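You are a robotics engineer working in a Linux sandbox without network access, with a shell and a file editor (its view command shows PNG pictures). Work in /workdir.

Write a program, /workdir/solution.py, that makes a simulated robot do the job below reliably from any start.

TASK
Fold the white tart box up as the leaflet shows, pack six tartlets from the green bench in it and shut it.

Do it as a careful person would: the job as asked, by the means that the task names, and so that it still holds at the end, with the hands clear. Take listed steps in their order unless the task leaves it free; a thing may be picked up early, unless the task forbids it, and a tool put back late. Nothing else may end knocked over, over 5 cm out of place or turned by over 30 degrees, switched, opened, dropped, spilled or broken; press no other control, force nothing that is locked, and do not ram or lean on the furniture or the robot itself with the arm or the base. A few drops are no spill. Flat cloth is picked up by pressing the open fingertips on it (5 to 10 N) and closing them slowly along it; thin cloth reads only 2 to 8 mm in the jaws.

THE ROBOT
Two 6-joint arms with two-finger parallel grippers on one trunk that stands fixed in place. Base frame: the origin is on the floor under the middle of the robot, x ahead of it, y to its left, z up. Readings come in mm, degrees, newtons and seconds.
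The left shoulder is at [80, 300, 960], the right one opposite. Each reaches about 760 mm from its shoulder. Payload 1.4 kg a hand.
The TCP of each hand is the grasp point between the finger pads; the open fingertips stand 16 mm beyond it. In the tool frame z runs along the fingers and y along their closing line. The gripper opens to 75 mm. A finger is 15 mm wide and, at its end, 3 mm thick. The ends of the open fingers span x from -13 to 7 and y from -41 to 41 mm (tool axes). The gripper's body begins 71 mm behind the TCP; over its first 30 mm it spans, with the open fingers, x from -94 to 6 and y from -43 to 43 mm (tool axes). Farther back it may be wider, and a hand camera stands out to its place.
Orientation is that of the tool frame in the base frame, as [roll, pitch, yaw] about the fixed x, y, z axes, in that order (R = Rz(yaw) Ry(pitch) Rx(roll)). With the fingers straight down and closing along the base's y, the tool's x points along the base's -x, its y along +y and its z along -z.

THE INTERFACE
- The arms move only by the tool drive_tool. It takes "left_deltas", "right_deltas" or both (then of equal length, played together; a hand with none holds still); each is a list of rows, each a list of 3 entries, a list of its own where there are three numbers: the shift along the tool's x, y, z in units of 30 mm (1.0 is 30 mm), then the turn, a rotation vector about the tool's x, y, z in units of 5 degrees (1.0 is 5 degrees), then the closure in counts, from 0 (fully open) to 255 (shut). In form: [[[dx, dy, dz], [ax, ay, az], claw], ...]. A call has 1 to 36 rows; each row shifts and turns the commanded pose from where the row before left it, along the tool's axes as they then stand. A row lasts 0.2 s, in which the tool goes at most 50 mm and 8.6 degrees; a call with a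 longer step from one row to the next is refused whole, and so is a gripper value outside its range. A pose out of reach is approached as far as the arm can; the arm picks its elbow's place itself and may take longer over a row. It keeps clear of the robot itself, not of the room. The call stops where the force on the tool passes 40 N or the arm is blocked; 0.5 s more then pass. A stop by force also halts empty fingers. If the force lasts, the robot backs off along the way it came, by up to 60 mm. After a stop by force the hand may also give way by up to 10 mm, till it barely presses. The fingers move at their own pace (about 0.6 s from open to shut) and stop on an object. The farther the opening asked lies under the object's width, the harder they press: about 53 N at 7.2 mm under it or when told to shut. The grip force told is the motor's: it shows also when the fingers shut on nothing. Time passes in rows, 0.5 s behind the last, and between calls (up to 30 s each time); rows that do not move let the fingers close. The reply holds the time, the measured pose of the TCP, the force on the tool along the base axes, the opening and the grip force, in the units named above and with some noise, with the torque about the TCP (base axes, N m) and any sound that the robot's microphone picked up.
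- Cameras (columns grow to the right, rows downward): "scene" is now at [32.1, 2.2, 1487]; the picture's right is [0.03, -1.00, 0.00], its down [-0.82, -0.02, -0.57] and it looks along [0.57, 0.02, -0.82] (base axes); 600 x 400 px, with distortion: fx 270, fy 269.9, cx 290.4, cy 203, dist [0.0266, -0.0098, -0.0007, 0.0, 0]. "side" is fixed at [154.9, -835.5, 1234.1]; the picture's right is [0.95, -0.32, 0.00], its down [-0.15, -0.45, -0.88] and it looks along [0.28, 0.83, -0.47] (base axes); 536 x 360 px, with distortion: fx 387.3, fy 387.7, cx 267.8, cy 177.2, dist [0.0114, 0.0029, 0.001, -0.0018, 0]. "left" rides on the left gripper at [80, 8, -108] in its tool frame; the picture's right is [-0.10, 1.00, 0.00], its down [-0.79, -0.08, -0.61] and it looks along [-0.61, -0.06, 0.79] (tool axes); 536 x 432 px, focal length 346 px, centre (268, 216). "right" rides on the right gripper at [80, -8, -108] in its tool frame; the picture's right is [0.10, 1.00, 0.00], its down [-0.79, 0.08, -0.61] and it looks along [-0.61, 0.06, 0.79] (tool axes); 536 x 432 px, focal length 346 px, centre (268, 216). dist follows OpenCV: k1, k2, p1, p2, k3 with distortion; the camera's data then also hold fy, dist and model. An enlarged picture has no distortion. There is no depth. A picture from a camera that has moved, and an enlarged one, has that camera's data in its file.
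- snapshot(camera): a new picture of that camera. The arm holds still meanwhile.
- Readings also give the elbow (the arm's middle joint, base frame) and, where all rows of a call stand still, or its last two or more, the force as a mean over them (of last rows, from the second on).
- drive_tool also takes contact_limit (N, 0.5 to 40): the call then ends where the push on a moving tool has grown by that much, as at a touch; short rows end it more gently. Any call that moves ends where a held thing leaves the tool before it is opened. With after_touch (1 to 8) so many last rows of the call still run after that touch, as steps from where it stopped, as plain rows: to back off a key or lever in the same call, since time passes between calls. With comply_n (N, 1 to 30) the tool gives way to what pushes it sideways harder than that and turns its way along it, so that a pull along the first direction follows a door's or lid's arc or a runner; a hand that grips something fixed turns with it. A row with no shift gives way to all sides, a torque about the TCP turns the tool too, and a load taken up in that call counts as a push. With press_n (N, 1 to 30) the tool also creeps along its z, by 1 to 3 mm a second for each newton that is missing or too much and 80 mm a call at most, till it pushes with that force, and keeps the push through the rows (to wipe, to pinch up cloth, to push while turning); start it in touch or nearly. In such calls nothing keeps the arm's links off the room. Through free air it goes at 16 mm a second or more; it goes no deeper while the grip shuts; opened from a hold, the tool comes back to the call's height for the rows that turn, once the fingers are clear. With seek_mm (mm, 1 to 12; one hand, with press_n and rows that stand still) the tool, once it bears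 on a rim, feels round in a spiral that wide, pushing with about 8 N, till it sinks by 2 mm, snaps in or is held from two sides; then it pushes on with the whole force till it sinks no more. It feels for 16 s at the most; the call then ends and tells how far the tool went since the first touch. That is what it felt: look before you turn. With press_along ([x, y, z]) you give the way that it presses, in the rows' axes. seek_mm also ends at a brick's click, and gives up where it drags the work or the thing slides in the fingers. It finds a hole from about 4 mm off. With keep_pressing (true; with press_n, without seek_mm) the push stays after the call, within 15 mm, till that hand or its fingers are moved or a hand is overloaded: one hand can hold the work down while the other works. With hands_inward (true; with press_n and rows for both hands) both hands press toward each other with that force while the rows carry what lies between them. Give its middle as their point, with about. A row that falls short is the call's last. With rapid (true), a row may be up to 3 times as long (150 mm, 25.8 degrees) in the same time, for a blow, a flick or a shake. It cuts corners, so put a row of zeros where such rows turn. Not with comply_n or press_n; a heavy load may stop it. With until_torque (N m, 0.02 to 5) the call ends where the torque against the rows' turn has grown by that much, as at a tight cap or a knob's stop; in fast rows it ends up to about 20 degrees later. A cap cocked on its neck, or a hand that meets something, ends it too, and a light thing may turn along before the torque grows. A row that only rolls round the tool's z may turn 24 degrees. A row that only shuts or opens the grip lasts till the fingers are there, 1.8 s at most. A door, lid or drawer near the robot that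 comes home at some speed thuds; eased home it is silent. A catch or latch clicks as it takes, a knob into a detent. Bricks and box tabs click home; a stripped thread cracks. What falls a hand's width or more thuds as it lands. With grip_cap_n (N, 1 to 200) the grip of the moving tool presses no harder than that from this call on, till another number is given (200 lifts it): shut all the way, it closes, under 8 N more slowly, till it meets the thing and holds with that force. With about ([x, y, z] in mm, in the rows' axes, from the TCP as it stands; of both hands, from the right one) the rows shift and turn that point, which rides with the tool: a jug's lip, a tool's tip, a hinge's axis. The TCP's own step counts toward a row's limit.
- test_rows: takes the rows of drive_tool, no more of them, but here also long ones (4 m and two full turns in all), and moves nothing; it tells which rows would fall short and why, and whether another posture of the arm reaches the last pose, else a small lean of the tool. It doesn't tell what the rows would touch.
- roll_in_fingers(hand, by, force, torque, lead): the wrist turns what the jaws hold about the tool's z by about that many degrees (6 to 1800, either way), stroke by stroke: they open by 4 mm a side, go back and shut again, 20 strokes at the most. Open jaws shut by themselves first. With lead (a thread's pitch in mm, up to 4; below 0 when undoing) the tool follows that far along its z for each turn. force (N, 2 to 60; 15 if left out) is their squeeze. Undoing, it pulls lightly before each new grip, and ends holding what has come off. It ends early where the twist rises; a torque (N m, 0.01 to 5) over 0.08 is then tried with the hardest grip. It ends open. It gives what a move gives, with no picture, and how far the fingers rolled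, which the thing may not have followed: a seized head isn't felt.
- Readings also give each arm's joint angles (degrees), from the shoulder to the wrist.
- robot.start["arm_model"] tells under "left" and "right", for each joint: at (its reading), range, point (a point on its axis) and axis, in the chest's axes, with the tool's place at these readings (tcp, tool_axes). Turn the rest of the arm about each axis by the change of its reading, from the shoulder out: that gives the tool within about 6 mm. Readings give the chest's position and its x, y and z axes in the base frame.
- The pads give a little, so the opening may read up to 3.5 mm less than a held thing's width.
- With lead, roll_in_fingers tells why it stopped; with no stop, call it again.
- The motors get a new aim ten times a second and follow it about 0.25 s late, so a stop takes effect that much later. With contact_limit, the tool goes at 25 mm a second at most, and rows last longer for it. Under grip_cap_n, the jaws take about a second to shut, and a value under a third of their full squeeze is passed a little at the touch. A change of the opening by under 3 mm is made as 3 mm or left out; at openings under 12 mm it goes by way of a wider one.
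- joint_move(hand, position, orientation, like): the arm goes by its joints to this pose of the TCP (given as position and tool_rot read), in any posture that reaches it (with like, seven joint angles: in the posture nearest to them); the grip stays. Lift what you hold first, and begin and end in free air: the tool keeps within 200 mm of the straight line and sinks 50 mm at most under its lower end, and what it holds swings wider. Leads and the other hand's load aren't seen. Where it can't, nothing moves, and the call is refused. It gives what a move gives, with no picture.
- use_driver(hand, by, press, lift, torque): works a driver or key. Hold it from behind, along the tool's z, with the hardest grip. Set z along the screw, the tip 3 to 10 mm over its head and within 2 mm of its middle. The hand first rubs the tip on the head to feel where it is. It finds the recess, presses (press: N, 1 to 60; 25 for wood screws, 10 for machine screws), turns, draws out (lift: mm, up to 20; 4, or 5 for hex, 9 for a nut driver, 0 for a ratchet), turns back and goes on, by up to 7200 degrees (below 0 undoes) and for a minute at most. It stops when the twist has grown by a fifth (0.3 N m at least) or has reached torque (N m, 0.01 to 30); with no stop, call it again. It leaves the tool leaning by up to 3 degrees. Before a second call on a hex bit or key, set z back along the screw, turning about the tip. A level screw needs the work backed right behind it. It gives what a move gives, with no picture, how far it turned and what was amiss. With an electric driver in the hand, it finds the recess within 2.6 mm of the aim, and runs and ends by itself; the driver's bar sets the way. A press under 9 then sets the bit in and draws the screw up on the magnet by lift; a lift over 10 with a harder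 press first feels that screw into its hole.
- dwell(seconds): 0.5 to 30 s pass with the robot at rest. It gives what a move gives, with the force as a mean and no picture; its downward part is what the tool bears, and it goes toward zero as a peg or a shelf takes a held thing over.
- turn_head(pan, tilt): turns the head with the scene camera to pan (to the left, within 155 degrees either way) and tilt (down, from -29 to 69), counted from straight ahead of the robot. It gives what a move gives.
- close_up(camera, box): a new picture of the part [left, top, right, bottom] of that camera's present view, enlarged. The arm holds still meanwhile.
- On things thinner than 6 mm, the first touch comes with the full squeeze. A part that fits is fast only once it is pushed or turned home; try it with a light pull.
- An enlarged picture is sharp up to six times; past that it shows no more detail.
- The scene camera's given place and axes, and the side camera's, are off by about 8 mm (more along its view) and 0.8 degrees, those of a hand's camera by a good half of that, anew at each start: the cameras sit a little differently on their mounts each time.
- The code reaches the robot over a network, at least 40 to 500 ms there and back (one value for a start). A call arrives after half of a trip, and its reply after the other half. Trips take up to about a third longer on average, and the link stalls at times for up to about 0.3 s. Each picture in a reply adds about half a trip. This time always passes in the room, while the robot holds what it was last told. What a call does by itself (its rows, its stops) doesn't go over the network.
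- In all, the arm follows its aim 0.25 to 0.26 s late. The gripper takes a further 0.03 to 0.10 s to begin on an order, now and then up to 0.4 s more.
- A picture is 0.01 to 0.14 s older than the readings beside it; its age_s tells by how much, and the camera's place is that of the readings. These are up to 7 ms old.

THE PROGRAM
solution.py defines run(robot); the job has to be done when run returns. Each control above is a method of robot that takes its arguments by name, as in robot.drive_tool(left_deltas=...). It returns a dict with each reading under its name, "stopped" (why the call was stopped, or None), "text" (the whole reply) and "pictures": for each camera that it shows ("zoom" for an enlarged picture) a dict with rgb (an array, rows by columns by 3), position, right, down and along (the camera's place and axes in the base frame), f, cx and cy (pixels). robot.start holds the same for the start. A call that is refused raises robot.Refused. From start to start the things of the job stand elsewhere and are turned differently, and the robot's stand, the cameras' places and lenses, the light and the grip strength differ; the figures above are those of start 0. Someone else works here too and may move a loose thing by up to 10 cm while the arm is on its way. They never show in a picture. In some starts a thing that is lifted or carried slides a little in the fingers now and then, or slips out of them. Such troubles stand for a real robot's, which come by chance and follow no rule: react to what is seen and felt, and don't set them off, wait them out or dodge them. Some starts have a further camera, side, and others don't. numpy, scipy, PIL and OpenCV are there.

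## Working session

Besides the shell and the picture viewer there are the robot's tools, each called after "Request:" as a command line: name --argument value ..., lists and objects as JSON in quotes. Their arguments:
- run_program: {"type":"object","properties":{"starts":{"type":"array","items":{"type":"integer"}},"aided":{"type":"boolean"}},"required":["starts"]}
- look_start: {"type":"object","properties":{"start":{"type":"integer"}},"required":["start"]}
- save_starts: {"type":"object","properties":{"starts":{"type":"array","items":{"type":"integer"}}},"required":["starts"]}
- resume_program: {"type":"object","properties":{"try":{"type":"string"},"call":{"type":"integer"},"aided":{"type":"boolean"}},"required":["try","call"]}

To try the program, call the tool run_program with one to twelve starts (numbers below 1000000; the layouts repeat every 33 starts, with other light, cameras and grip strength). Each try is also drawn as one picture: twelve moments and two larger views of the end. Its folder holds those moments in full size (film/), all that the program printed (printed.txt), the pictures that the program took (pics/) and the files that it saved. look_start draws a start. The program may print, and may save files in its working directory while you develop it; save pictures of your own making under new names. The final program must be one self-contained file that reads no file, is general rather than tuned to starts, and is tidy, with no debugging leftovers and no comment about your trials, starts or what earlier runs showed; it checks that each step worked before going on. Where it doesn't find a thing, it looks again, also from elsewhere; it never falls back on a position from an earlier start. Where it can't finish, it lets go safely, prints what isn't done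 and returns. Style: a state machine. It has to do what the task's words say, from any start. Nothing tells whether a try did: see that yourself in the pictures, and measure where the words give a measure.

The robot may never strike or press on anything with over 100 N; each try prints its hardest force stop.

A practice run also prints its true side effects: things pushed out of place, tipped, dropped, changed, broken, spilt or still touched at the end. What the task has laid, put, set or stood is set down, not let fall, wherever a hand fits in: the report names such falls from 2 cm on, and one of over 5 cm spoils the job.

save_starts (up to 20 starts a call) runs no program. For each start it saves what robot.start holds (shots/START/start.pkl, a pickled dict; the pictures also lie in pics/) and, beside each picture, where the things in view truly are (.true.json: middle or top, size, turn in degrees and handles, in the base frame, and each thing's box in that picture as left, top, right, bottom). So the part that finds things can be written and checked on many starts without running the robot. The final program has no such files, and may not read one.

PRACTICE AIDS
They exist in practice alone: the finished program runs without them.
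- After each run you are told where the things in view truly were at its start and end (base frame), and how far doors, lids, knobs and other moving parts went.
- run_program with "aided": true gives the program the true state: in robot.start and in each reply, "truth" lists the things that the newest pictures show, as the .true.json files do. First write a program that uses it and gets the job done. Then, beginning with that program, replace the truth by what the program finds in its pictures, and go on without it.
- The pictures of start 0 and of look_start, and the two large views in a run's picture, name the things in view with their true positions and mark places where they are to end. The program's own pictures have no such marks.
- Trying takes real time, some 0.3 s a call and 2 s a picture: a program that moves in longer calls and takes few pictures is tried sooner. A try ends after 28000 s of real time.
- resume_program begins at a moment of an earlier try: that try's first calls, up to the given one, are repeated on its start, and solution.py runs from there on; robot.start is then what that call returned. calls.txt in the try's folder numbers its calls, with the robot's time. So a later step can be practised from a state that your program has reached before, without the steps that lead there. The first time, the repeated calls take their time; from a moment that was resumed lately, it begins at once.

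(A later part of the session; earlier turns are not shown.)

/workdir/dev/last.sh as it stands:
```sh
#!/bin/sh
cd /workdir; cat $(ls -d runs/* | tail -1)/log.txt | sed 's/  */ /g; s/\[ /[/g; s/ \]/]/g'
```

```bash
cd /workdir; dev/last.sh | sed 's/np.float64//g'
```

```text
look box[371. -223.] y178 t0 
prise far side 0.0 (0, 0, 1) 10
 held r tips [-152.3 2.3 -5.6] [-98.4 2.4 -2.6] err [-0.1 2.2 -2.] F [2. -1. 26.] w 54.0 g 12 tilt [0.3 0.1 0.1] box[373. -223.] y178 t0 
 tilted r tips [-147.6 0.3 6.7] [-94.7 0.5 -1.7] err [3.5 0.3 -1.9] F [-9. 1. 17.] w 53.6 g 10 tilt [0. -0.9 0.2] box[373. -223.] y178 t0 fs=14
look box[370. -223.] y178 t0 
prise far side 0.0 (0, 0, -1) 10
 held r tips [-99.4 -1.2 -2.1] [-151.9 -1.8 -5.] err [-1.4 -1.7 -1.4] F [-0. -0. 26.] w 52.5 g 9 tilt [0.3 0.2 0.6] box[373. -223.] y178 t0 
 tilted r tips [-96.9 -1.2 -1.1] [-148.4 -1.6 7.5] err [1.1 -1.3 -1.1] F [-8. 0. 17.] w 52.2 g 14 tilt [-0.8 -0.5 0.6] box[373. -223.] y178 t0 fs=14
look box[368. -224.] y178 t0 
prise far side 0.1 (0, 0, 1) 20
 held r tips [-152.2 1.6 -5.9] [-98.3 1.8 -3.] err [0.1 1.5 -2.3] F [2. 0. 26.] w 54.0 g 12 tilt [0.4 0.1 0.2] box[370. -224.] y178 t0 
 tilted r tips [-123.9 -0.7 6.3] [-95.6 -0.3 -2.3] err [16.1 1.5 -6.7] F [-2. -1. 19.] w 29.6 g 0 tilt [0.7 -3.2 -0.5] box[367. -224.] y177 t0 
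look box[366. -224.] y178 t0 
prise far side 0.0 (0, 0, 1) 30
 held r tips [-152.9 -1. -5.9] [-100.8 -0. -3.] err [-1.6 1.5 -2.3] F [2. -0. 26.] w 52.2 g 10 tilt [0.2 0. 0.1] box[368. -224.] y177 t0 
 tilted r tips [-127.6 -1.2 13.] [-97.9 -0.9 -2.2] err [10.3 1. -7.1] F [-4. 2. 17.] w 33.3 g 0 tilt [0.2 -2.8 -0.4] box[366. -224.] y177 t0 fs=3
look box[365. -224.] y177 t0 fs=3
```

```bash
cd /workdir && ls && wc -l src/*.py dev/*.py
```

```text
__pycache__
dev
m.png
m2.png
pics
runs
shots
solution.py
src
start0
  153 src/a_geom.py
   87 src/b_box.py
  234 src/c_rig.py
  230 src/d_skills.py
   18 dev/ba.py
   69 dev/boxm.py
   48 dev/cal.py
   38 dev/cal2.py
   24 dev/e1.py
   28 dev/e2.py
   24 dev/e3.py
   20 dev/e4.py
   97 dev/e5.py
  134 dev/e6.py
  143 dev/exp_base.py
   70 dev/fitflat.py
   17 dev/kin.py
   62 dev/lab.py
  129 dev/lib.py
    6 dev/mkr.py
   14 dev/mont.py
    5 dev/off.py
   35 dev/rect.py
   15 dev/t.py
    6 dev/x.py
   15 dev/x0.py
 1721 total
```

```bash
cd /workdir && cat src/a_geom.py src/b_box.py
```

```text
import cv2
import numpy as np
from scipy.optimize import least_squares
from scipy.spatial.transform import Rotation

# ------------------------------------------------------------------ poses (mm, degrees)

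UP = np.array([0., 0., 1.])


def unit(v):
    v = np.asarray(v, float)
    return v / np.sqrt(v @ v)


def cross(a, b):
    return np.array([a[1] * b[2] - a[2] * b[1], a[2] * b[0] - a[0] * b[2], a[0] * b[1] - a[1] * b[0]])


def cos(deg):
    return np.cos(np.radians(deg))


def sin(deg):
    return np.sin(np.radians(deg))


def bearing(v):
    return np.degrees(np.arctan2(v[1], v[0]))


def heading(deg):
    return np.array([cos(deg), sin(deg), 0.])


def wrap(deg):
    return (deg + 180) % 360 - 180


def from_rotvec(v):
    return cv2.Rodrigues(np.radians(np.array(v, float)))[0]


def rotvec(R):
    return np.degrees(Rotation.from_matrix(R).as_rotvec())


def turn(axis, deg):
    return from_rotvec(unit(axis) * deg)


def frame(z, x):
    z = unit(z)
    x = unit(np.asarray(x, float) - z * (z @ np.asarray(x, float)))
    return np.array([x, cross(z, x), z]).T


def pose(point, R):
    T = np.eye(4)
    T[:3, :3] = R
    T[:3, 3] = point
    return T


def shift(x=0., y=0., z=0.):
    return pose([x, y, z], np.eye(3))


def spin(axis, deg):
    return pose([0, 0, 0], turn(axis, deg))


def invert(T):
    return pose(-T[:3, :3].T @ T[:3, 3], T[:3, :3].T)


def apply(T, points):
    return np.asarray(points, float) @ T[:3, :3].T + T[:3, 3]


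def apart(A, B):
    """Distance and angle between two poses."""
    return np.linalg.norm(B[:3, 3] - A[:3, 3]), np.degrees(np.arccos(np.clip((np.sum(A[:3, :3] * B[:3, :3]) - 1) / 2, -1, 1)))


def blend(A, B, t):
    return pose(A[:3, 3] + t * (B[:3, 3] - A[:3, 3]), A[:3, :3] @ from_rotvec(t * rotvec(A[:3, :3].T @ B[:3, :3])))


# ------------------------------------------------------------------ the arms as their motors read them

SIGN = {'left': 1, 'right': -1}
LOWER = np.array([-148., -88, 25, -88, 2, -118])
UPPER = np.array([173., 118, 175, 88, 178, 118])
WRIST = np.array([-44., 0., -166.3])
UPPER_ARM, FOREARM, FOREARM_KINK, WRIST_LINK = 264., 252.2, 13.75, 74.
TIP = 16.


def arm_base(hand):
    return np.array([60., 300. * SIGN[hand], 960.])


def wrist_axes(sign, out, pitch, yaw):
    along = sin(pitch) * out + cos(pitch) * UP
    normal = sin(pitch) * UP - cos(pitch) * out
    return along, normal, turn(sign * normal, yaw - 90) @ frame(along, -normal)


def linkage(hand, q):
    """The tool's pose, and a point on each joint's axis with that axis."""
    sign = SIGN[hand]
    out = heading(-sign * q[0])
    side = cross(UP, out)
    along, normal, R = wrist_axes(sign, out, q[1] + q[2] + q[3], q[4])
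    R = R @ turn(UP, -sign * q[5])
    base = arm_base(hand)
    shoulder = base + 20 * out
    elbow = shoulder + UPPER_ARM * (sin(q[1]) * out + cos(q[1]) * UP)
    slope = q[1] + q[2] - FOREARM_KINK
    wrist = elbow + FOREARM * (sin(slope) * out + cos(slope) * UP)
    centre = wrist + WRIST_LINK * along
    return (pose(centre - R @ WRIST, R), np.array([base, shoulder, elbow, wrist, centre, centre]),
            np.array([-sign * UP, side, side, side, sign * normal, -sign * R[:, 2]]))


def forward(hand, q):
    return linkage(hand, q)[0]


def inverse(hand, T):
    """Joint angles for a pose; out of reach, the elbow's angle comes out negative."""
    sign, R = SIGN[hand], T[:3, :3]
    centre = apply(T, WRIST) - arm_base(hand)
    azimuth = bearing(centre)
    out = heading(azimuth)
    pitch = bearing([R[2, 2], R[:, 2] @ out]) % 360
    yaw = 90 + sign * np.degrees(np.arcsin(np.clip(R[:, 2] @ cross(UP, out), -1, 1)))
    along, _, unrolled = wrist_axes(sign, out, pitch, yaw)
    roll = -sign * bearing(unrolled.T @ R[:, 0])
    span = centre - 20 * out - WRIST_LINK * along
    length, slope = np.linalg.norm(span), bearing([span[2], span @ out])
    if length > UPPER_ARM + FOREARM:
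        return np.array([-sign * azimuth, slope, UPPER_ARM + FOREARM - length, 0, yaw, roll])
    bend = np.degrees(np.arccos(max((length ** 2 - UPPER_ARM ** 2 - FOREARM ** 2) / (2 * UPPER_ARM * FOREARM), -1)))
    lift = slope - bearing([UPPER_ARM + FOREARM * cos(bend), FOREARM * sin(bend)])
    return np.array([-sign * azimuth, lift, bend + FOREARM_KINK, pitch - lift - bend - FOREARM_KINK, yaw, roll])


def read_pose(reading, hand):
    return pose(reading[hand + '_position'], Rotation.from_euler('xyz', reading[hand + '_tool_rot'], degrees=True).as_matrix())


# ------------------------------------------------------------------ the box

BENCH = 750.
CARD = 2.75


def mirrored(half):
    return half + [(-x, y) for x, y in half[::-1]]


def one_side(tag, s):
    def flip(points):
        return [(s * x, y) for x, y in points]
    return {
        tag + ' side': ('floor', (s * 103.5, 0), (s, 0), flip([(103.5, -76.2), (152.1, -76.2), (152.1, 76), (103.5, 76)])),
        tag + ' front ear': (tag + ' side', (s * 103.5, -76.2), (0, -1),
                             flip([(106.5, -76.2), (106.5, -134.7), (140.3, -134.7), (150.2, -114.6), (150.2, -76.2)])),
        tag + ' back ear': (tag + ' side', (s * 103.5, 76), (0, 1),
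                            flip([(106.5, 76), (150.2, 76), (150.2, 111.8), (140.2, 131.9), (106.5, 131.9)])),
        tag + ' wing': ('lid', (s * 100, 200), (s, 0),
                        flip([(100, 134), (104.2, 135), (111.6, 137.5), (122.7, 149), (131.7, 162.8), (139.7, 178.7),
                              (139.7, 252.3), (100, 268)])),
    }


# The flat blank: x toward the robot, y toward the lid, the origin under the middle of the floor.
# name: (the panel it hangs on, a point of the crease, the way from the crease into the panel, outline)
PANELS = {
    'floor': (None, (0, 0), (1, 0), mirrored([(103.5, -79), (103.5, 79)])),
    'front wall': ('floor', (0, -79), (0, -1), mirrored([(105, -128.6), (105, -79)])),
    'wall top': ('front wall', (0, -128.6), (0, -1), mirrored([(101, -134.6), (101, -128.6)])),
    'inner wall': ('wall top', (0, -134.6), (0, -1),
                   mirrored([(39.5, -180.7), (41.5, -183.7), (72, -183.7), (73.5, -180.7), (97.9, -180.7), (101, -134.6)])),
    'back wall': ('floor', (0, 79), (0, 1), mirrored([(103.5, 79), (103.5, 128.6)])),
    'lid': ('back wall', (0, 128.6), (0, 1), mirrored([(100, 128.6), (100, 275.9)])),
    'flap': ('lid', (0, 275.9), (0, 1), mirrored([(93.8, 275.9), (82.6, 315)])),
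    **one_side('near', 1), **one_side('far', -1),
}

# A crease's frame on the flat blank: x points into the panel, y along the crease, z off the inner face.
CREASES = {name: pose([*point, CARD / 2], frame(UP, [*way, 0])) for name, (_, point, way, _) in PANELS.items()}
OUTLINES = {name: np.array([(x, y, CARD / 2) for x, y in panel[3]]) for name, panel in PANELS.items()}
WIDTHS = {name: apply(invert(CREASES[name]), OUTLINES[name])[:, 0].max() for name in PANELS}


def scatter(name, spacing=14):
    """Points all over a panel of the flat blank."""
    outline = OUTLINES[name]
    rim = [np.linspace(a, b, int(np.linalg.norm(b - a) / spacing) + 1, endpoint=False)
           for a, b in zip(outline, np.roll(outline, -1, 0))]
    (x0, y0, _), (x1, y1, _) = outline.min(0), outline.max(0)
    inside = [(x, y, CARD / 2) for x in np.arange(x0, x1, spacing) for y in np.arange(y0, y1, spacing)
              if cv2.pointPolygonTest(outline[:, :2].astype(np.float32), (x, y), True) > spacing / 2]
    return np.vstack(rim + inside)


SCATTER = {name: scatter(name) for name in PANELS}


class Box:
    """Where the blank lies and how far each of its creases is folded."""

    def __init__(self, place, angles=None):
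        self.place = place
        self.angles = {**dict.fromkeys(PANELS, 0.), **(angles or {})}

    def bent(self, angles):
        return Box(self.place, {**self.angles, **angles})

    def crease(self, name):
        return self.panel(PANELS[name][0]) @ CREASES[name]

    def panel(self, name):
        """The motion that takes a panel from the flat blank to where it is."""
        if name == 'floor':
            return self.place
        return self.crease(name) @ spin([0, -1, 0], self.angles[name]) @ invert(CREASES[name])

    def points(self):
        return np.vstack([apply(self.panel(name), SCATTER[name]) for name in PANELS])


def sprung(angle):
    """Where a crease comes to rest that was folded this far."""
    return max(0.6 * (angle - 14), 0)
```

```bash
cd /workdir && cat src/c_rig.py
```

```text
# ------------------------------------------------------------------ moving the arms

OPEN = 75.
STIFFNESS = np.radians([80, 80, 80, 10, 10, 10])
FRICTION = {'left': [.35, .3, .45, 1.25, 1.15, .85], 'right': [.46, .3, .45, 1.35, .98, 1.02]}
LOAD_FRICTION = np.array([0, 3.4, 2.4, 0, 0, 0]) / 1000
SAG = np.array([0, -.09, -.3, .03, -.05, 0])
DECK = np.array([162., 430., 895.])


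class Setback(Exception):
    """A step did not go as planned."""


def hand_hull(width):
    """Corner points of the hand behind its fingertips; the last eight are the camera's."""
    finger = [(6, 26, -55), (6, 26, -71), (-97, 26, -71), (-97, 8, -58), (-56, 12, -40), (-56, 0, -40)]
    points = [(x, side * (width / 2 + y), z) for side in (1, -1) for x, y, z in finger]
    points += [(x, y, z) for x in (-94, 6) for y in (-43, 43) for z in (-71, -101)]
    points += [(-44 + 31 * cos(a), 31 * sin(a), z) for a in range(0, 360, 45) for z in (-135, -200)]
    points += [(80 + x, y, -108 + z) for x in (-18, 18) for y in (-24, 24) for z in (-18, 18)]
    return np.array(points, float)


def hand_balls(width):
    """Balls (x, y, z, radius) that cover the hand."""
    finger = [(-2, 2, 8, 9), (-8, 6, -10, 15), (-20, 9, -30, 25), (-25, 12, -55, 30), (-68, 10, -60, 26)]
    body = [(-20, 0, -88, 44), (-65, 0, -88, 44), (-100, 0, -105, 34), (-44, 0, -130, 42), (-44, 0, -166, 42),
            (40, 0, -108, 22), (82, 0, -108, 30)]
    return np.array([(x, side * (width / 2 + y), z, r) for side in (1, -1) for x, y, z, r in finger] + body, float)


def gap_between(a, b):
    return (np.linalg.norm(a[:, None, :3] - b[:, :3], axis=2) - a[:, 3, None] - b[:, 3]).min()


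def fingertips(point, x, z=(0, 0, -1)):
    """The tool's pose with the middle of its fingertips at this point."""
    return pose(point, frame(z, x)) @ shift(z=-TIP)


class Arm:
    """One arm: where its tool truly is, and the commands that make up for its soft, rubbing joints."""

    def __init__(self, hand, reading):
        self.hand = hand
        self.offsets = np.zeros(6)
        self.mount = np.eye(4)
        self.width = reading[hand + '_grip_width']
        self.read(reading)
        self.anchor(read_pose(reading, hand))

    def read(self, reading):
        self.joints = inverse(self.hand, read_pose(reading, self.hand))
        self.opening = reading[self.hand + '_grip_width']
        self.force = np.array(reading[self.hand + '_ft_force'])

    def anchor(self, command):
        """Starts afresh from a commanded pose that is known."""
        self.command = command
        self.goal = self.joints.copy()
        self.way = np.clip((inverse(self.hand, command) - self.joints - SAG) / self.band(self.joints), -1, 1)
        self.push = np.zeros(3)

    def place(self, q):
        return self.mount @ forward(self.hand, q + self.offsets)

    def solve(self, T):
        return inverse(self.hand, invert(self.mount) @ T) - self.offsets

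    @property
    def pose(self):
        return self.place(self.joints)

    @property
    def aim(self):
        return self.place(self.goal)

    def band(self, q):
        """How far each joint trails its command."""
        T, points, axes = linkage(self.hand, q)
        lever = apply(T, [-30, 0, -110]) - points
        return FRICTION[self.hand] + LOAD_FRICTION * np.abs(lever[:, 1] * axes[:, 0] - lever[:, 0] * axes[:, 1])

    def lead(self, T, push):
        """The command under which the tool moves on to T and pushes with this force at its fingertips."""
        q = self.solve(T)
        if min((q - LOWER).min(), (UPPER - q).min()) < 0.5:
            raise Setback('a pose is out of reach')
        self.way = np.clip(self.way + (q - self.goal) / .15, -1, 1)
        self.goal, self.push = q, push
        tool, points, axes = linkage(self.hand, q)
        torque = np.cross(axes, apply(tool, [0, 0, TIP]) - points) @ push / 1000
        return forward(self.hand, np.clip(q + SAG + self.band(q) * self.way + torque / STIFFNESS, LOWER - 15 * (LOWER == 25), UPPER))

    def balls(self, T, width):
        hand = hand_balls(width)
        hand[:, :3] = apply(T, hand[:, :3])
        _, shoulder, elbow, wrist, centre, _ = linkage(self.hand, self.solve(T))[1]
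        links = np.vstack([(centre + wrist) / 2, np.linspace(wrist, elbow, 7), np.linspace(elbow, shoulder, 5)[1:]])
        return np.vstack([hand, np.c_[links, np.full(len(links), 46.)]])

    def sweep(self, poses, width):
        return np.vstack([self.balls(T, width) for T in poses])

    def room(self, T, width, obstacles=None):
        """A rough margin (degrees, or some mm) of a pose to the joints' limits, the robot, the bench and obstacles."""
        q = self.solve(T)
        room = min((q - LOWER).min(), (UPPER - q).min())
        if room < 0:
            return room
        hull = apply(T, hand_hull(width))
        deck = (np.abs(hull[:-8]) - DECK).max(1).min()
        room = min(room, deck / 2 + 3, (hull[:, 2].min() - BENCH - CARD) / 2 + 2)
        if obstacles is None or room < 0:
            return room
        return min(room, gap_between(self.balls(T, width), obstacles) / 3 + 1)


class Rig:
    """The robot's two arms."""

    def __init__(self, robot):
        self.robot = robot
        self.reading = robot.start
        self.left, self.right = Arm('left', robot.start), Arm('right', robot.start)

    def other(self, arm):
        """Balls that cover the other arm."""
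        other = self.left if arm is self.right else self.right
        return other.balls(other.aim, other.width)

    def take(self, reading):
        self.reading = reading
        self.left.read(reading)
        self.right.read(reading)

    def send(self, arm, commands, **options):
        """Drives through (commanded pose, opening) pairs."""
        steps = [(arm.command, 0)]
        for T, width in commands:
            start = steps[-1][0]
            distance, angle = apart(start, T)
            count = int(max(distance / 48, angle / 8.3)) + 1
            steps += [(blend(start, T, (i + 1) / count), width) for i in range(count)]
        for first in range(0, len(steps) - 1, 36):
            part = steps[first:first + 37]
            rows = []
            for (A, _), (B, width) in zip(part, part[1:]):
                step = invert(A) @ B
                rows.append([(step[:3, 3] / 30).tolist(), (rotvec(step[:3, :3]) / 5).tolist(),
                             float(np.clip(255 * (1 - width / OPEN), 0, 255))])
            self.take(self.robot.drive_tool(**{arm.hand + '_deltas': rows}, **options))
            arm.command = part[-1][0]
            trouble = self.reading['stopped'] or ('out of reach' in self.reading['text'] and 'a row fell short')
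            if trouble:
                arm.anchor(read_pose(self.reading, arm.hand))
                raise Setback(trouble)

    def move(self, arm, path, width=None, push=None, step=25, twist=6, rest=1, **options):
        """Takes the tool along true poses; an item of the path may also be (pose, opening) or (pose, opening, push)."""
        if width is not None:
            arm.width = width
        last = (arm.aim, arm.width, arm.push)
        points = []
        for item in path if isinstance(path, list) else [path]:
            T, opening, force = (*item, None)[:3] if isinstance(item, tuple) else (item, None, None)
            opening = last[1] if opening is None else opening
            force = np.array(force if force is not None else last[2] if push is None else push, float)
            distance, angle = apart(last[0], T)
            count = int(max(distance / step, angle / twist, np.linalg.norm(force - last[2]) / 3) - 1e-6) + 1
            points += [(blend(last[0], T, t), last[1] + t * (opening - last[1]), last[2] + t * (force - last[2]))
                       for t in np.arange(1, count + 1) / count]
            last = (T, opening, force)
        before = (arm.goal, arm.way, arm.push)
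        try:
            commands = [(arm.lead(T, force), opening) for T, opening, force in points]
        except Setback:
            arm.goal, arm.way, arm.push = before
            raise
        arm.width = last[1]
        self.send(arm, commands + commands[-1:] * rest, **options)

    def jump(self, arm, T):
        """Goes by the joints to a pose in free air, which also makes the commanded pose known again."""
        q = arm.solve(T)
        command = forward(arm.hand, q)
        self.take(self.robot.joint_move(
            hand=arm.hand, position=command[:3, 3].tolist(), like=np.insert(q, 2, 0).tolist(),
            orientation=Rotation.from_matrix(command[:3, :3]).as_euler('xyz', degrees=True).tolist()))
        arm.anchor(command)

    def settle(self, arm, tries=2):
        """Works off what is left of the joints' lag in free air."""
        for _ in range(tries):
            error = arm.goal - arm.joints
            if np.abs(error / [1, 1, 1, 2, 2, 3]).max() < .12:
                return
            q = inverse(arm.hand, arm.command)
            onward = (error * arm.way > 0) & (np.abs(arm.way) > .9)
            back = ~onward & (np.abs(error) > .08)
            arm.way = np.where(back, np.sign(error), arm.way)
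            q = np.where(back, arm.goal + SAG + .85 * arm.band(arm.goal) * arm.way, q + onward * error)
            T = forward(arm.hand, np.clip(q, LOWER - 15 * (LOWER == 25), UPPER))
            self.send(arm, [(blend(arm.command, T, .5), arm.width), (T, arm.width), (T, arm.width)])

    def route(self, arm, corners):
        """Poses on the way through these, going evenly by the joints."""
        poses = []
        for A, B in zip(corners, corners[1:]):
            distance, angle = apart(A, B)
            count = int(max(distance / 32, angle / 6.5)) + 1
            poses += [arm.place(q) for q in np.linspace(arm.solve(A), arm.solve(B), count + 1)[1:]]
        return poses

    def travel(self, arm, T, width, things):
        """Goes through free air to T, clear of the other arm and of things (balls)."""
        obstacles = np.vstack([self.other(arm), things])
        start = arm.aim
        home = pose([290, 330 * SIGN[arm.hand], 960], frame(-UP, [-1, 0, 0]))
        widest = max(width, arm.width)
        needed = min(4, arm.room(start, widest, obstacles) - .5, arm.room(T, widest, obstacles) - .5)
        lifts = [(0, 0), (40, 0), (0, 40), (40, 40), (90, 40), (40, 90), (90, 90), (150, 90), (90, 150), (150, 150)]
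        for via in [], [home]:
            for here, there in lifts:
                corners = [shift(z=here) @ start] * (here > 0) + via + [shift(z=there) @ T] * (there > 0) + [T]
                if min(arm.room(C, widest) for C in corners) < 1:
                    continue
                poses = self.route(arm, [start] + corners)
                if all(arm.room(P, widest, obstacles) >= max(needed, 1) or apart(P, start)[0] < 20 for P in poses):
                    return self.move(arm, poses, width=width, push=(0, 0, 0), step=45, twist=8, rest=0, grip_cap_n=200)
        raise Setback('there is no clear way for the hand')
```

```bash
cd /workdir && cat src/d_skills.py; cat dev/lab.py dev/x0.py dev/x.py dev/mk.sh dev/last.sh dev/off.py
```

```text
# ------------------------------------------------------------------ handling the card


def along_panel(angle, depth, along=0., lean=0., flip=1):
    """In a crease's frame: the fingers lie along a panel that stands at this angle, their tips at depth from the crease."""
    return spin([0, -1, 0], angle) @ pose([depth, along, 0], turn(UP, lean) @ frame([-1, 0, 0], [0, flip, 0])) @ shift(z=-TIP)


def astride(tilt, inner, width, along, lean, flip):
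    """In a crease's frame: one fingertip stands on the card at x = inner, and the hand is tipped inward about it."""
    return shift(inner, along, CARD / 2) @ spin([0, -1, 0], tilt) @ shift(width / 2) @ along_panel(90, 0, 0, lean, flip)


def best(candidates, score, what):
    """The candidate with the highest score; a score of None rules one out."""
    scored = [(value, i) for i, candidate in enumerate(candidates) if (value := score(candidate)) is not None]
    if not scored:
        raise Setback(f'no pose of the hand will do for {what}')
    return candidates[max(scored)[1]]


class Skills(Rig):
    """What the hands can do with the box. self.box is the box as it was last seen."""

    def things(self):
        card = self.box.points()
        return np.c_[card, np.full(len(card), 2.)]

    def reach(self, arm, T, width):
        self.travel(arm, T, width, self.things())

    def withdraw(self, arm, step):
        """Shifts the hand by as much of this step as the arm allows."""
        for part in (1, .8, .6, .4, .2):
            T = shift(*np.multiply(step, part)) @ arm.aim
            if arm.room(T, arm.width) > .6:
                return self.move(arm, T, push=(0, 0, 0), rest=0)

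    def let_go(self, arm, width, back=45):
        self.move(arm, arm.aim, width=width, push=(0, 0, 0), rest=3, grip_cap_n=200)
        self.withdraw(arm, -back * arm.aim[:3, 2])

    def press(self, arm, T, width, force):
        """Sets the fingertips down at T and pushes down."""
        self.reach(arm, shift(z=45) @ T, width)
        self.move(arm, shift(z=10) @ T)
        self.settle(arm)
        T = shift(z=-3) @ T
        self.move(arm, [T, (T, None, (0, 0, -force))], step=5)

    def release(self, arm):
        self.move(arm, arm.aim, push=(0, 0, 0), rest=0)
        self.withdraw(arm, 45 * UP)

    def slide_blank(self, target):
        """Drags the flat blank over the bench with the open fingertips pressed on its floor."""
        arm, start = self.right, self.box.place

        def poses(choice):
            grip = fingertips([*choice[0], CARD], heading(choice[1]))
            return [blend(start, target, t) @ grip for t in (0, .5, 1)]

        def score(choice):
            room = min(arm.room(shift(z=z) @ T, OPEN) for T in poses(choice) for z in (0, 45))
            return min(room, 15) - np.abs(choice[0]).sum() / 20 if room > 3 else None

        choice = best([((x, y), a) for x in (-30, 0, 30) for y in (0, 30) for a in range(0, 360, 30)], score, 'sliding the blank')
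        path = [shift(z=-3) @ T for T in poses(choice)]
        self.press(arm, poses(choice)[0], OPEN, 11)
        way = path[-1][:3, 3] - path[0][:3, 3]
        push = way / max(np.linalg.norm(way), 20) * 5 - 11 * UP
        self.move(arm, [(path[0], None, push)] + path[1:], step=12, twist=3)
        self.show(arm,'slid')
        self.release(arm)

    def prise(self, name, spots, span=None, headroom=0, inset=6, dk=4, kmax=55, margin=10, cap=15, flips=(1,-1)):
        """Lifts a panel that lies on the bench: the jaws take it from its crease to its edge, and the hand tips inward."""
        arm, crease, angle = self.right, self.box.crease(name), self.box.angles[name]
        span = span or WIDTHS[name]
        first, last = (21, 14) if angle < 15 else (13, 10)
        extent = span * cos(angle) + CARD / 2 * sin(angle)
        width = min(extent + inset + margin, OPEN)
        level = -np.degrees(CARD / width) - .9
        other = self.other(arm)

        def most_tilt(choice):
            T = crease @ astride(level, -inset, width, *choice)
            rooms = [arm.room(P, width, other) for P in (T, T @ shift(z=-55), shift(x=-14) @ T)]
            if min(rooms) <= 3:
                return None
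            tilts = [k for k in range(5, kmax + 5, 5) if arm.room(crease @ astride(k, -inset, extent, *choice), extent, other) <= 3]
            return min(tilts, default=kmax + 5) - 5, min(*rooms, 10)

        def score(choice):
            found = most_tilt(choice)
            return found and sum(found) - .2 * abs(choice[1]) - .02 * abs(choice[0])

        choice = best([(a, lean, flip) for a in spots for lean in (0, -15, 15) for flip in flips], score, 'lifting the ' + name)
        tilt = most_tilt(choice)[0]
        log('prise',name,angle,choice,tilt)
        T = crease @ astride(level, -inset, width, *choice)
        height = span * sin(angle) + headroom
        self.reach(arm, T @ shift(z=-height - 40), width)
        self.move(arm, T @ shift(z=-height - 12))
        self.settle(arm)
        T = shift(z=-3) @ T
        self.move(arm, T @ shift(z=-8), rest=0)
        self.move(arm, [T, (T, None, (0, 0, -first))], step=5)
        self.move(arm, T, width=0, rest=5, grip_cap_n=cap)
        held = arm.opening
        self.show(arm,'  held')
        inner = -inset + (width - held) / 2
        if held > extent - 8:
            self.move(arm, [(shift(z=-3) @ crease @ astride(k, inner, held, *choice), 0, (0, 0, -np.interp(k, [20, 45], [first, last])))
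                            for k in np.r_[np.arange(level + dk, tilt, dk), tilt]], rest=0, twist=9, grip_cap_n=cap)
        self.show(arm,'  tilted')
        self.move(arm, [(shift(z=6) @ arm.aim, arm.opening, (0, 0, 0)), (shift(z=10) @ arm.aim, min(arm.opening + 16, OPEN))], rest=1, grip_cap_n=200)
        self.move(arm, self.route(arm, [arm.aim, T @ shift(z=-55 - headroom)]), step=45, twist=8, rest=0)

    def plan_pinch(self, name, spots, target, place):
        """How to close the jaws on a panel that stands a little open, and how far it can be folded with the box at place."""
        arm, crease, angle, span = self.right, self.box.crease(name), self.box.angles[name], WIDTHS[name]
        moved = Box(place, self.box.angles).crease(name)
        other, plans = self.other(arm), []
        for ahead in (0, 12, 24, 34, 44, 52):
            start, across = angle + ahead, span * sin(ahead)
            width = across + 20
            first = max((across + 13) * cos(start) / max(sin(start), .1) + 2, span * cos(ahead) - 26, 7)
            last = first if ahead < 12 else np.clip((span * sin(angle) - 11) / sin(start), 8, first)
            if span * cos(ahead) - first < 10 or start > 95 or span * sin(angle) < 14:
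                continue
            for choice in [(a, lean, flip) for a in spots for lean in (0, -15, 15, -30, 30) for flip in (1, -1)]:
                depth = last + abs(choice[1]) * .12
                entry = crease @ spin([0, -1, 0], start) @ shift(first - last, 0, -across / 2) @ along_panel(0, depth, *choice)
                room = min(arm.room(T, w, other) for T, w in
                           ((entry, width), (entry @ shift(z=-45), width), (crease @ along_panel(start, depth, *choice), 3)))
                if room <= 3:
                    continue
                angles = np.r_[np.arange(80, target, 5), target]
                blocked = [a for a in angles if arm.room(moved @ along_panel(a, depth, *choice), 3, other) <= 3]
                top = blocked[0] - 5 if blocked else target
                if top >= 90:
                    value = top + min(room, 10) - .2 * ahead - .15 * abs(choice[1]) - .03 * abs(choice[0])
                    plans.append((value, dict(start=start, top=top, depth=depth, width=width, entry=entry, choice=choice, moved=moved)))
        return max(plans, key=lambda plan: plan[0])[1] if plans else None

    def fold(self, name, plan):
        """Pinches a panel, turns it about its crease past upright and brings it back to where it will rest."""
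        arm, crease = self.right, self.box.crease(name)
        log('fold',name,{k:v for k,v in plan.items() if k not in('entry','moved')})

        def at(angle, hinge=plan['moved']):
            return hinge @ along_panel(angle, plan['depth'], *plan['choice'])

        T = plan['entry']
        self.reach(arm, T @ shift(z=-45), plan['width'])
        self.move(arm, T @ shift(z=-30))
        self.settle(arm)
        self.move(arm, T, step=6)
        self.move(arm, (at(plan['start'], crease), 0), step=2.5, rest=4)
        self.show(arm,'shut')
        if not 1 < arm.opening < 8:
            raise Setback(f'the jaws did not close on the {name}')
        upright = max(plan['start'], 80)
        self.move(arm, [at(a, crease) for a in np.linspace(plan['start'], upright, 6)] + [at(upright)], step=14, twist=5, grip_cap_n=200)
        self.move(arm, [at(a) for a in np.linspace(upright, plan['top'], 10)], twist=8)
        self.show(arm,'top')
        self.move(arm, [at(a) for a in np.linspace(plan['top'], max(sprung(plan['top']), upright), 9)], twist=8)
        self.let_go(arm, 30, 50)

    def plan_press(self, arm, spots, obstacles):
        """A pose of the shut hand with its fingertips on one of these spots, as upright as may be."""
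        def place(choice):
            spot, tilt, swing, roll = choice
            way = heading(bearing(spot - arm_base(arm.hand)) + swing) * sin(tilt) - UP * cos(tilt)
            return fingertips(spot, heading(roll), way)

        def score(choice):
            T = place(choice)
            room = arm.room(T, 0, obstacles)
            if room > 3:
                room = min(room, arm.room(shift(z=45) @ T, 0, obstacles), (apply(T, hand_hull(0))[:, 2].min() - BENCH - 18) / 2)
            return min(room, 10) - .12 * choice[1] if room > 3 else None

        return place(best([(spot, tilt, swing, roll) for spot in spots for tilt in (0, 15, 25, 35, 45)
                           for swing in ((-30, 0, 30) if tilt else (0,)) for roll in range(0, 360, 30)], score, 'holding the box'))

    def ear_pose(self, name, angle, side_angle, flip, lean):
        crease = self.box.bent({PANELS[name][0]: side_angle}).crease(name)
        upward = np.sign(crease[2, 1])
        return crease @ along_panel(angle, 38, upward * 27, (90 + lean) * upward, flip)

    def plan_ear(self, name, target=150):
        arm, angle = self.right, self.box.angles[name]

        def poses(choice):
            ahead, *grip = choice
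            return [self.ear_pose(name, a, *grip) @ shift(z=z)
                    for a, z in [(a, 0) for a in np.linspace(angle + ahead, target, 9)] + [(angle + ahead, -45), (85, -40)]]

        def score(choice):
            room = min(arm.room(T, 20) for T in poses(choice))
            return min(room, 10) - .1 * choice[0] - .2 * abs(choice[1] - 86) - .15 * abs(choice[3]) if room > 2.5 else None

        choice = best([(ahead, side, flip, lean) for ahead in (0, 12, 24) for side in (78, 86) for flip in (1, -1)
                       for lean in (0, -12, 12)], score, 'folding the ' + name)
        log(name,angle,choice,score(choice))
        return choice, poses(choice)

    def fold_ear(self, name, choice, target=150):
        """Pinches an ear from above and turns it about its upright crease, while the other hand holds the box."""
        arm, angle, side = self.right, self.box.angles[name], self.box.angles[PANELS[name][0]]
        ahead, *grip = choice
        T = self.ear_pose(name, angle + ahead, *grip)
        start = pose(self.ear_pose(name, angle + ahead / 3, (side + grip[0]) / 2, *grip[1:])[:3, 3], T[:3, :3])
        width = 26 + abs(side - grip[0]) * .6 + ahead * .7
        self.reach(arm, start @ shift(z=-50), width)
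        self.move(arm, start @ shift(z=-30))
        self.settle(arm)
        self.move(arm, start, step=6)
        self.move(arm, (T, 0), step=3, rest=3)
        self.show(arm,'shut')
        if not 1 < arm.opening < 8:
            raise Setback(f'the jaws did not close on the {name}')
        self.move(arm, [self.ear_pose(name, a, *grip) for a in np.linspace(angle + ahead, target, 21)], twist=8)
        self.show(arm,'top')
        self.move(arm, [self.ear_pose(name, a, *grip) for a in np.linspace(target, sprung(target + 4), 10)], twist=8)
        self.let_go(arm, 26, 45)


import pickle
LOG = open('log.txt', 'w')
np.set_printoptions(precision=1, suppress=True, linewidth=200)
def log(*a):
    print(*[round(float(x),1) if isinstance(x,(float,np.floating)) else x for x in a], file=LOG); LOG.flush()
CAL0={'right':([-0.08,0.3,0.4,0.3,-0.1,-2.3],[4,.8,-2.2,-.08,-.75,0]),'left':([.9,.55,-.34,-3.55,.04,.19],[-9.2,4,-2.1,.18,-.9,0])}
RESUME=None
class Counter:
    def __init__(s,robot,n): s._r=robot; s.n=n; s.start=robot.start; s.Refused=robot.Refused; s.known={}; s.B=None; s.tilt=0; s.tarts=[]; s.note(robot.start)
    def note(s,r):
        for t in r.get('truth',[]):
            if 'now' in t and 'tart box' in t['name']:
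                s.known[t['name'][15:].replace('right','near').replace('left','far').replace('lid wing','wing').replace('lid flap','flap').replace('tuck ','')]=t['now']
            if t['name']=='white tart box': s.B=pose([t['centre'][0],t['centre'][1],750],turn(UP,t['yaw'])); s.tilt=t['tilt']
        ta=[t['centre'] for t in r.get('truth',[]) if t['name']=='tartlet']
        if len(ta)==6: s.tarts=ta
        for l in r.get('text','').split('\n'):
            if any(k in l for k in('sound','hear','click','short','thud')): log('  !!',l[:160])
    def __getattr__(s,k):
        f=getattr(s._r,k)
        def g(**kw):
            s.n+=1; r=f(**kw); s.note(r); return r
        return g
def dump(o):
    if isinstance(o,(Arm,Box)): return (type(o).__name__,{k:dump(v) for k,v in o.__dict__.items()})
    return o
def undump(o):
    if isinstance(o,tuple) and len(o)==2 and isinstance(o[0],str) and o[0] in('Arm','Box'):
        x=object.__new__(globals()[o[0]]); x.__dict__.update({k:undump(v) for k,v in o[1].items()}); return x
    return o
class Lab:
    "mixin for experiments: truth in place of vision, marks for resuming"
    def begin(s,robot):
        s.marks={}
        if RESUME:
            d=pickle.loads(RESUME[1]); s.robot=Counter(robot,RESUME[0]); s.robot.known,s.robot.B,s.robot.tarts=d.pop('_truth')
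            s.__dict__.update({k:undump(v) for k,v in d.items()}); s.reading=robot.start; return False
        s.robot=Counter(robot,0); Rig.__init__(s,s.robot)
        s.cam={k:v for k,v in robot.start['pictures']['scene'].items() if k!='rgb'}
        for arm in(s.left,s.right):
            o,m=CAL0[arm.hand]; c=arm_base(arm.hand); arm.offsets=np.array(o); arm.mount=shift(*c)@pose(m[:3],from_rotvec(m[3:]))@shift(*-c)
        s.box=Box(s.robot.B); return True
    def mark(s,name):
        d={k:dump(v) for k,v in s.__dict__.items() if k not in('robot','marks','reading')}; d['_truth']=(s.robot.known,s.robot.B,s.robot.tarts)
        s.marks[name]=(s.robot.n,pickle.dumps(d)); pickle.dump(s.marks,open('marks.pkl','wb')); log('MARK',name,s.robot.n)
    def state(s):
        R=s.robot; return f"box{R.B[:2,3].round()} y{bearing(R.B[:,0])%360:.0f} t{R.tilt:.0f} "+' '.join(f"{''.join(x[0] for x in k.split())}={v:.0f}" for k,v in R.known.items() if abs(v)>1.5 and (k in s.watch or not s.watch))
    watch=()
    def show(s,arm,tag=''):
        B=invert(s.robot.B); M=arm.pose; w=arm.opening
        log(tag,arm.hand[0],'tips',apply(B@M,[0,w/2,16]),apply(B@M,[0,-w/2,16]),'err',B[:3,:3]@(M[:3,3]-arm.aim[:3,3]),'F',(B[:3,:3]@arm.force).round(),'w',w,'g',round(s.reading[arm.hand+'_gripper_force']),'tilt',rotvec(B[:3,:3]@M[:3,:3]@arm.aim[:3,:3].T@B[:3,:3].T),s.state())
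    def zoom(s,X,mm=150):
        p=s.cam; d=apply(s.robot.B,X)-p['position']; z=d@p['along']; u=p['cx']+p['f']*(d@p['right'])/z; v=p['cy']+p['f']*(d@p['down'])/z; k=p['f']*mm/z
        return s.robot.close_up(camera='scene',box=[float(max(u-k,0)),float(max(v-k*2/3,0)),float(min(u+k,600)),float(min(v+k*2/3,400))])
    def look(s,*names,X=None,mm=260):
        s.zoom([0,40,20] if X is None else X,mm); s.box=Box(s.robot.B,dict(s.robot.known)); log('look',s.state()); return s.box

def run(robot):
    import traceback
    s=X();s.begin(robot)
    try: s.main()
    except (Exception,SystemExit) as e: log('FAILED',repr(e)[:200],[f.name+':'+str(f.lineno) for f in traceback.extract_tb(e.__traceback__)][1:])
class X(Lab,Skills):
    def __init__(s): pass
    def side(s,name,W=None,target=138):
        for i in range(5):
            s.look()
            plan=s.plan_pinch(name,(0,-40,40),target,s.box.place if W is None else W)
            if plan: return s.fold(name,plan)
            s.prise(name,(0,-40,40))
        raise SystemExit
    def front_ear(s,name,spots):
        s.look();c,P=s.plan_ear(name)
        T=s.plan_press(s.left,apply(s.box.place,spots),s.right.sweep(P,20))
        s.reach(s.right,shift(z=15)@P[-2],30)
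        s.press(s.left,T,0,10);s.show(s.left,'hold');s.look()
        s.fold_ear(name,c);s.release(s.left);s.reach(s.left,pose([330,130,900],frame([0,-.3,-1],[-1,.3,0])),0);s.look()

def main(s):
    s.watch=('far side',)
    for kw in(dict(kmax=10,flips=(1,)),dict(kmax=10,flips=(-1,)),dict(kmax=20,flips=(1,)),dict(kmax=30,flips=(1,))):
        s.look();s.prise('far side',(0,),inset=9,margin=8,dk=5,**kw)
    s.look()
#!/bin/sh
# usage: mk.sh [run mark]  -> builds solution.py from src + lab + x.py
cd /workdir; python3 - "$@" <<'PY'
import sys,pickle,glob
src=''.join(open(f).read() for f in sorted(glob.glob('src/[a-y]_*.py')))+open('dev/lab.py').read()
if len(sys.argv)>2:
    d=glob.glob(f'runs/{sys.argv[1]}*')[0];m=pickle.load(open(d+'/marks.pkl','rb'))[sys.argv[2]];src+=f'\nRESUME={m!r}\n';print(d[5:],m[0])
src+=open('dev/x0.py').read()+open('dev/x.py').read()+'\nX.main=main\n';open('solution.py','w').write(src);compile(src,'solution.py','exec')
PY
#!/bin/sh
cd /workdir; cat $(ls -d runs/* | tail -1)/log.txt | sed 's/  */ /g; s/\[ /[/g; s/ \]/]/g'
import glob,sys
exec(''.join(open(f).read() for f in sorted(glob.glob('/workdir/src/[a-y]_*.py')))+open('/workdir/dev/lab.py').read().replace("open('log.txt', 'w')","sys.stdout"))
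class FakeRobot: start=pickle.load(open('/workdir/shots/0/start.pkl','rb'))
def offline(cls=None):
    s=(cls or Skills)(FakeRobot);s.left.goal=s.left.solve(pose([300,350,950],frame([0,0,-1],[-1,0,0])));return s
```

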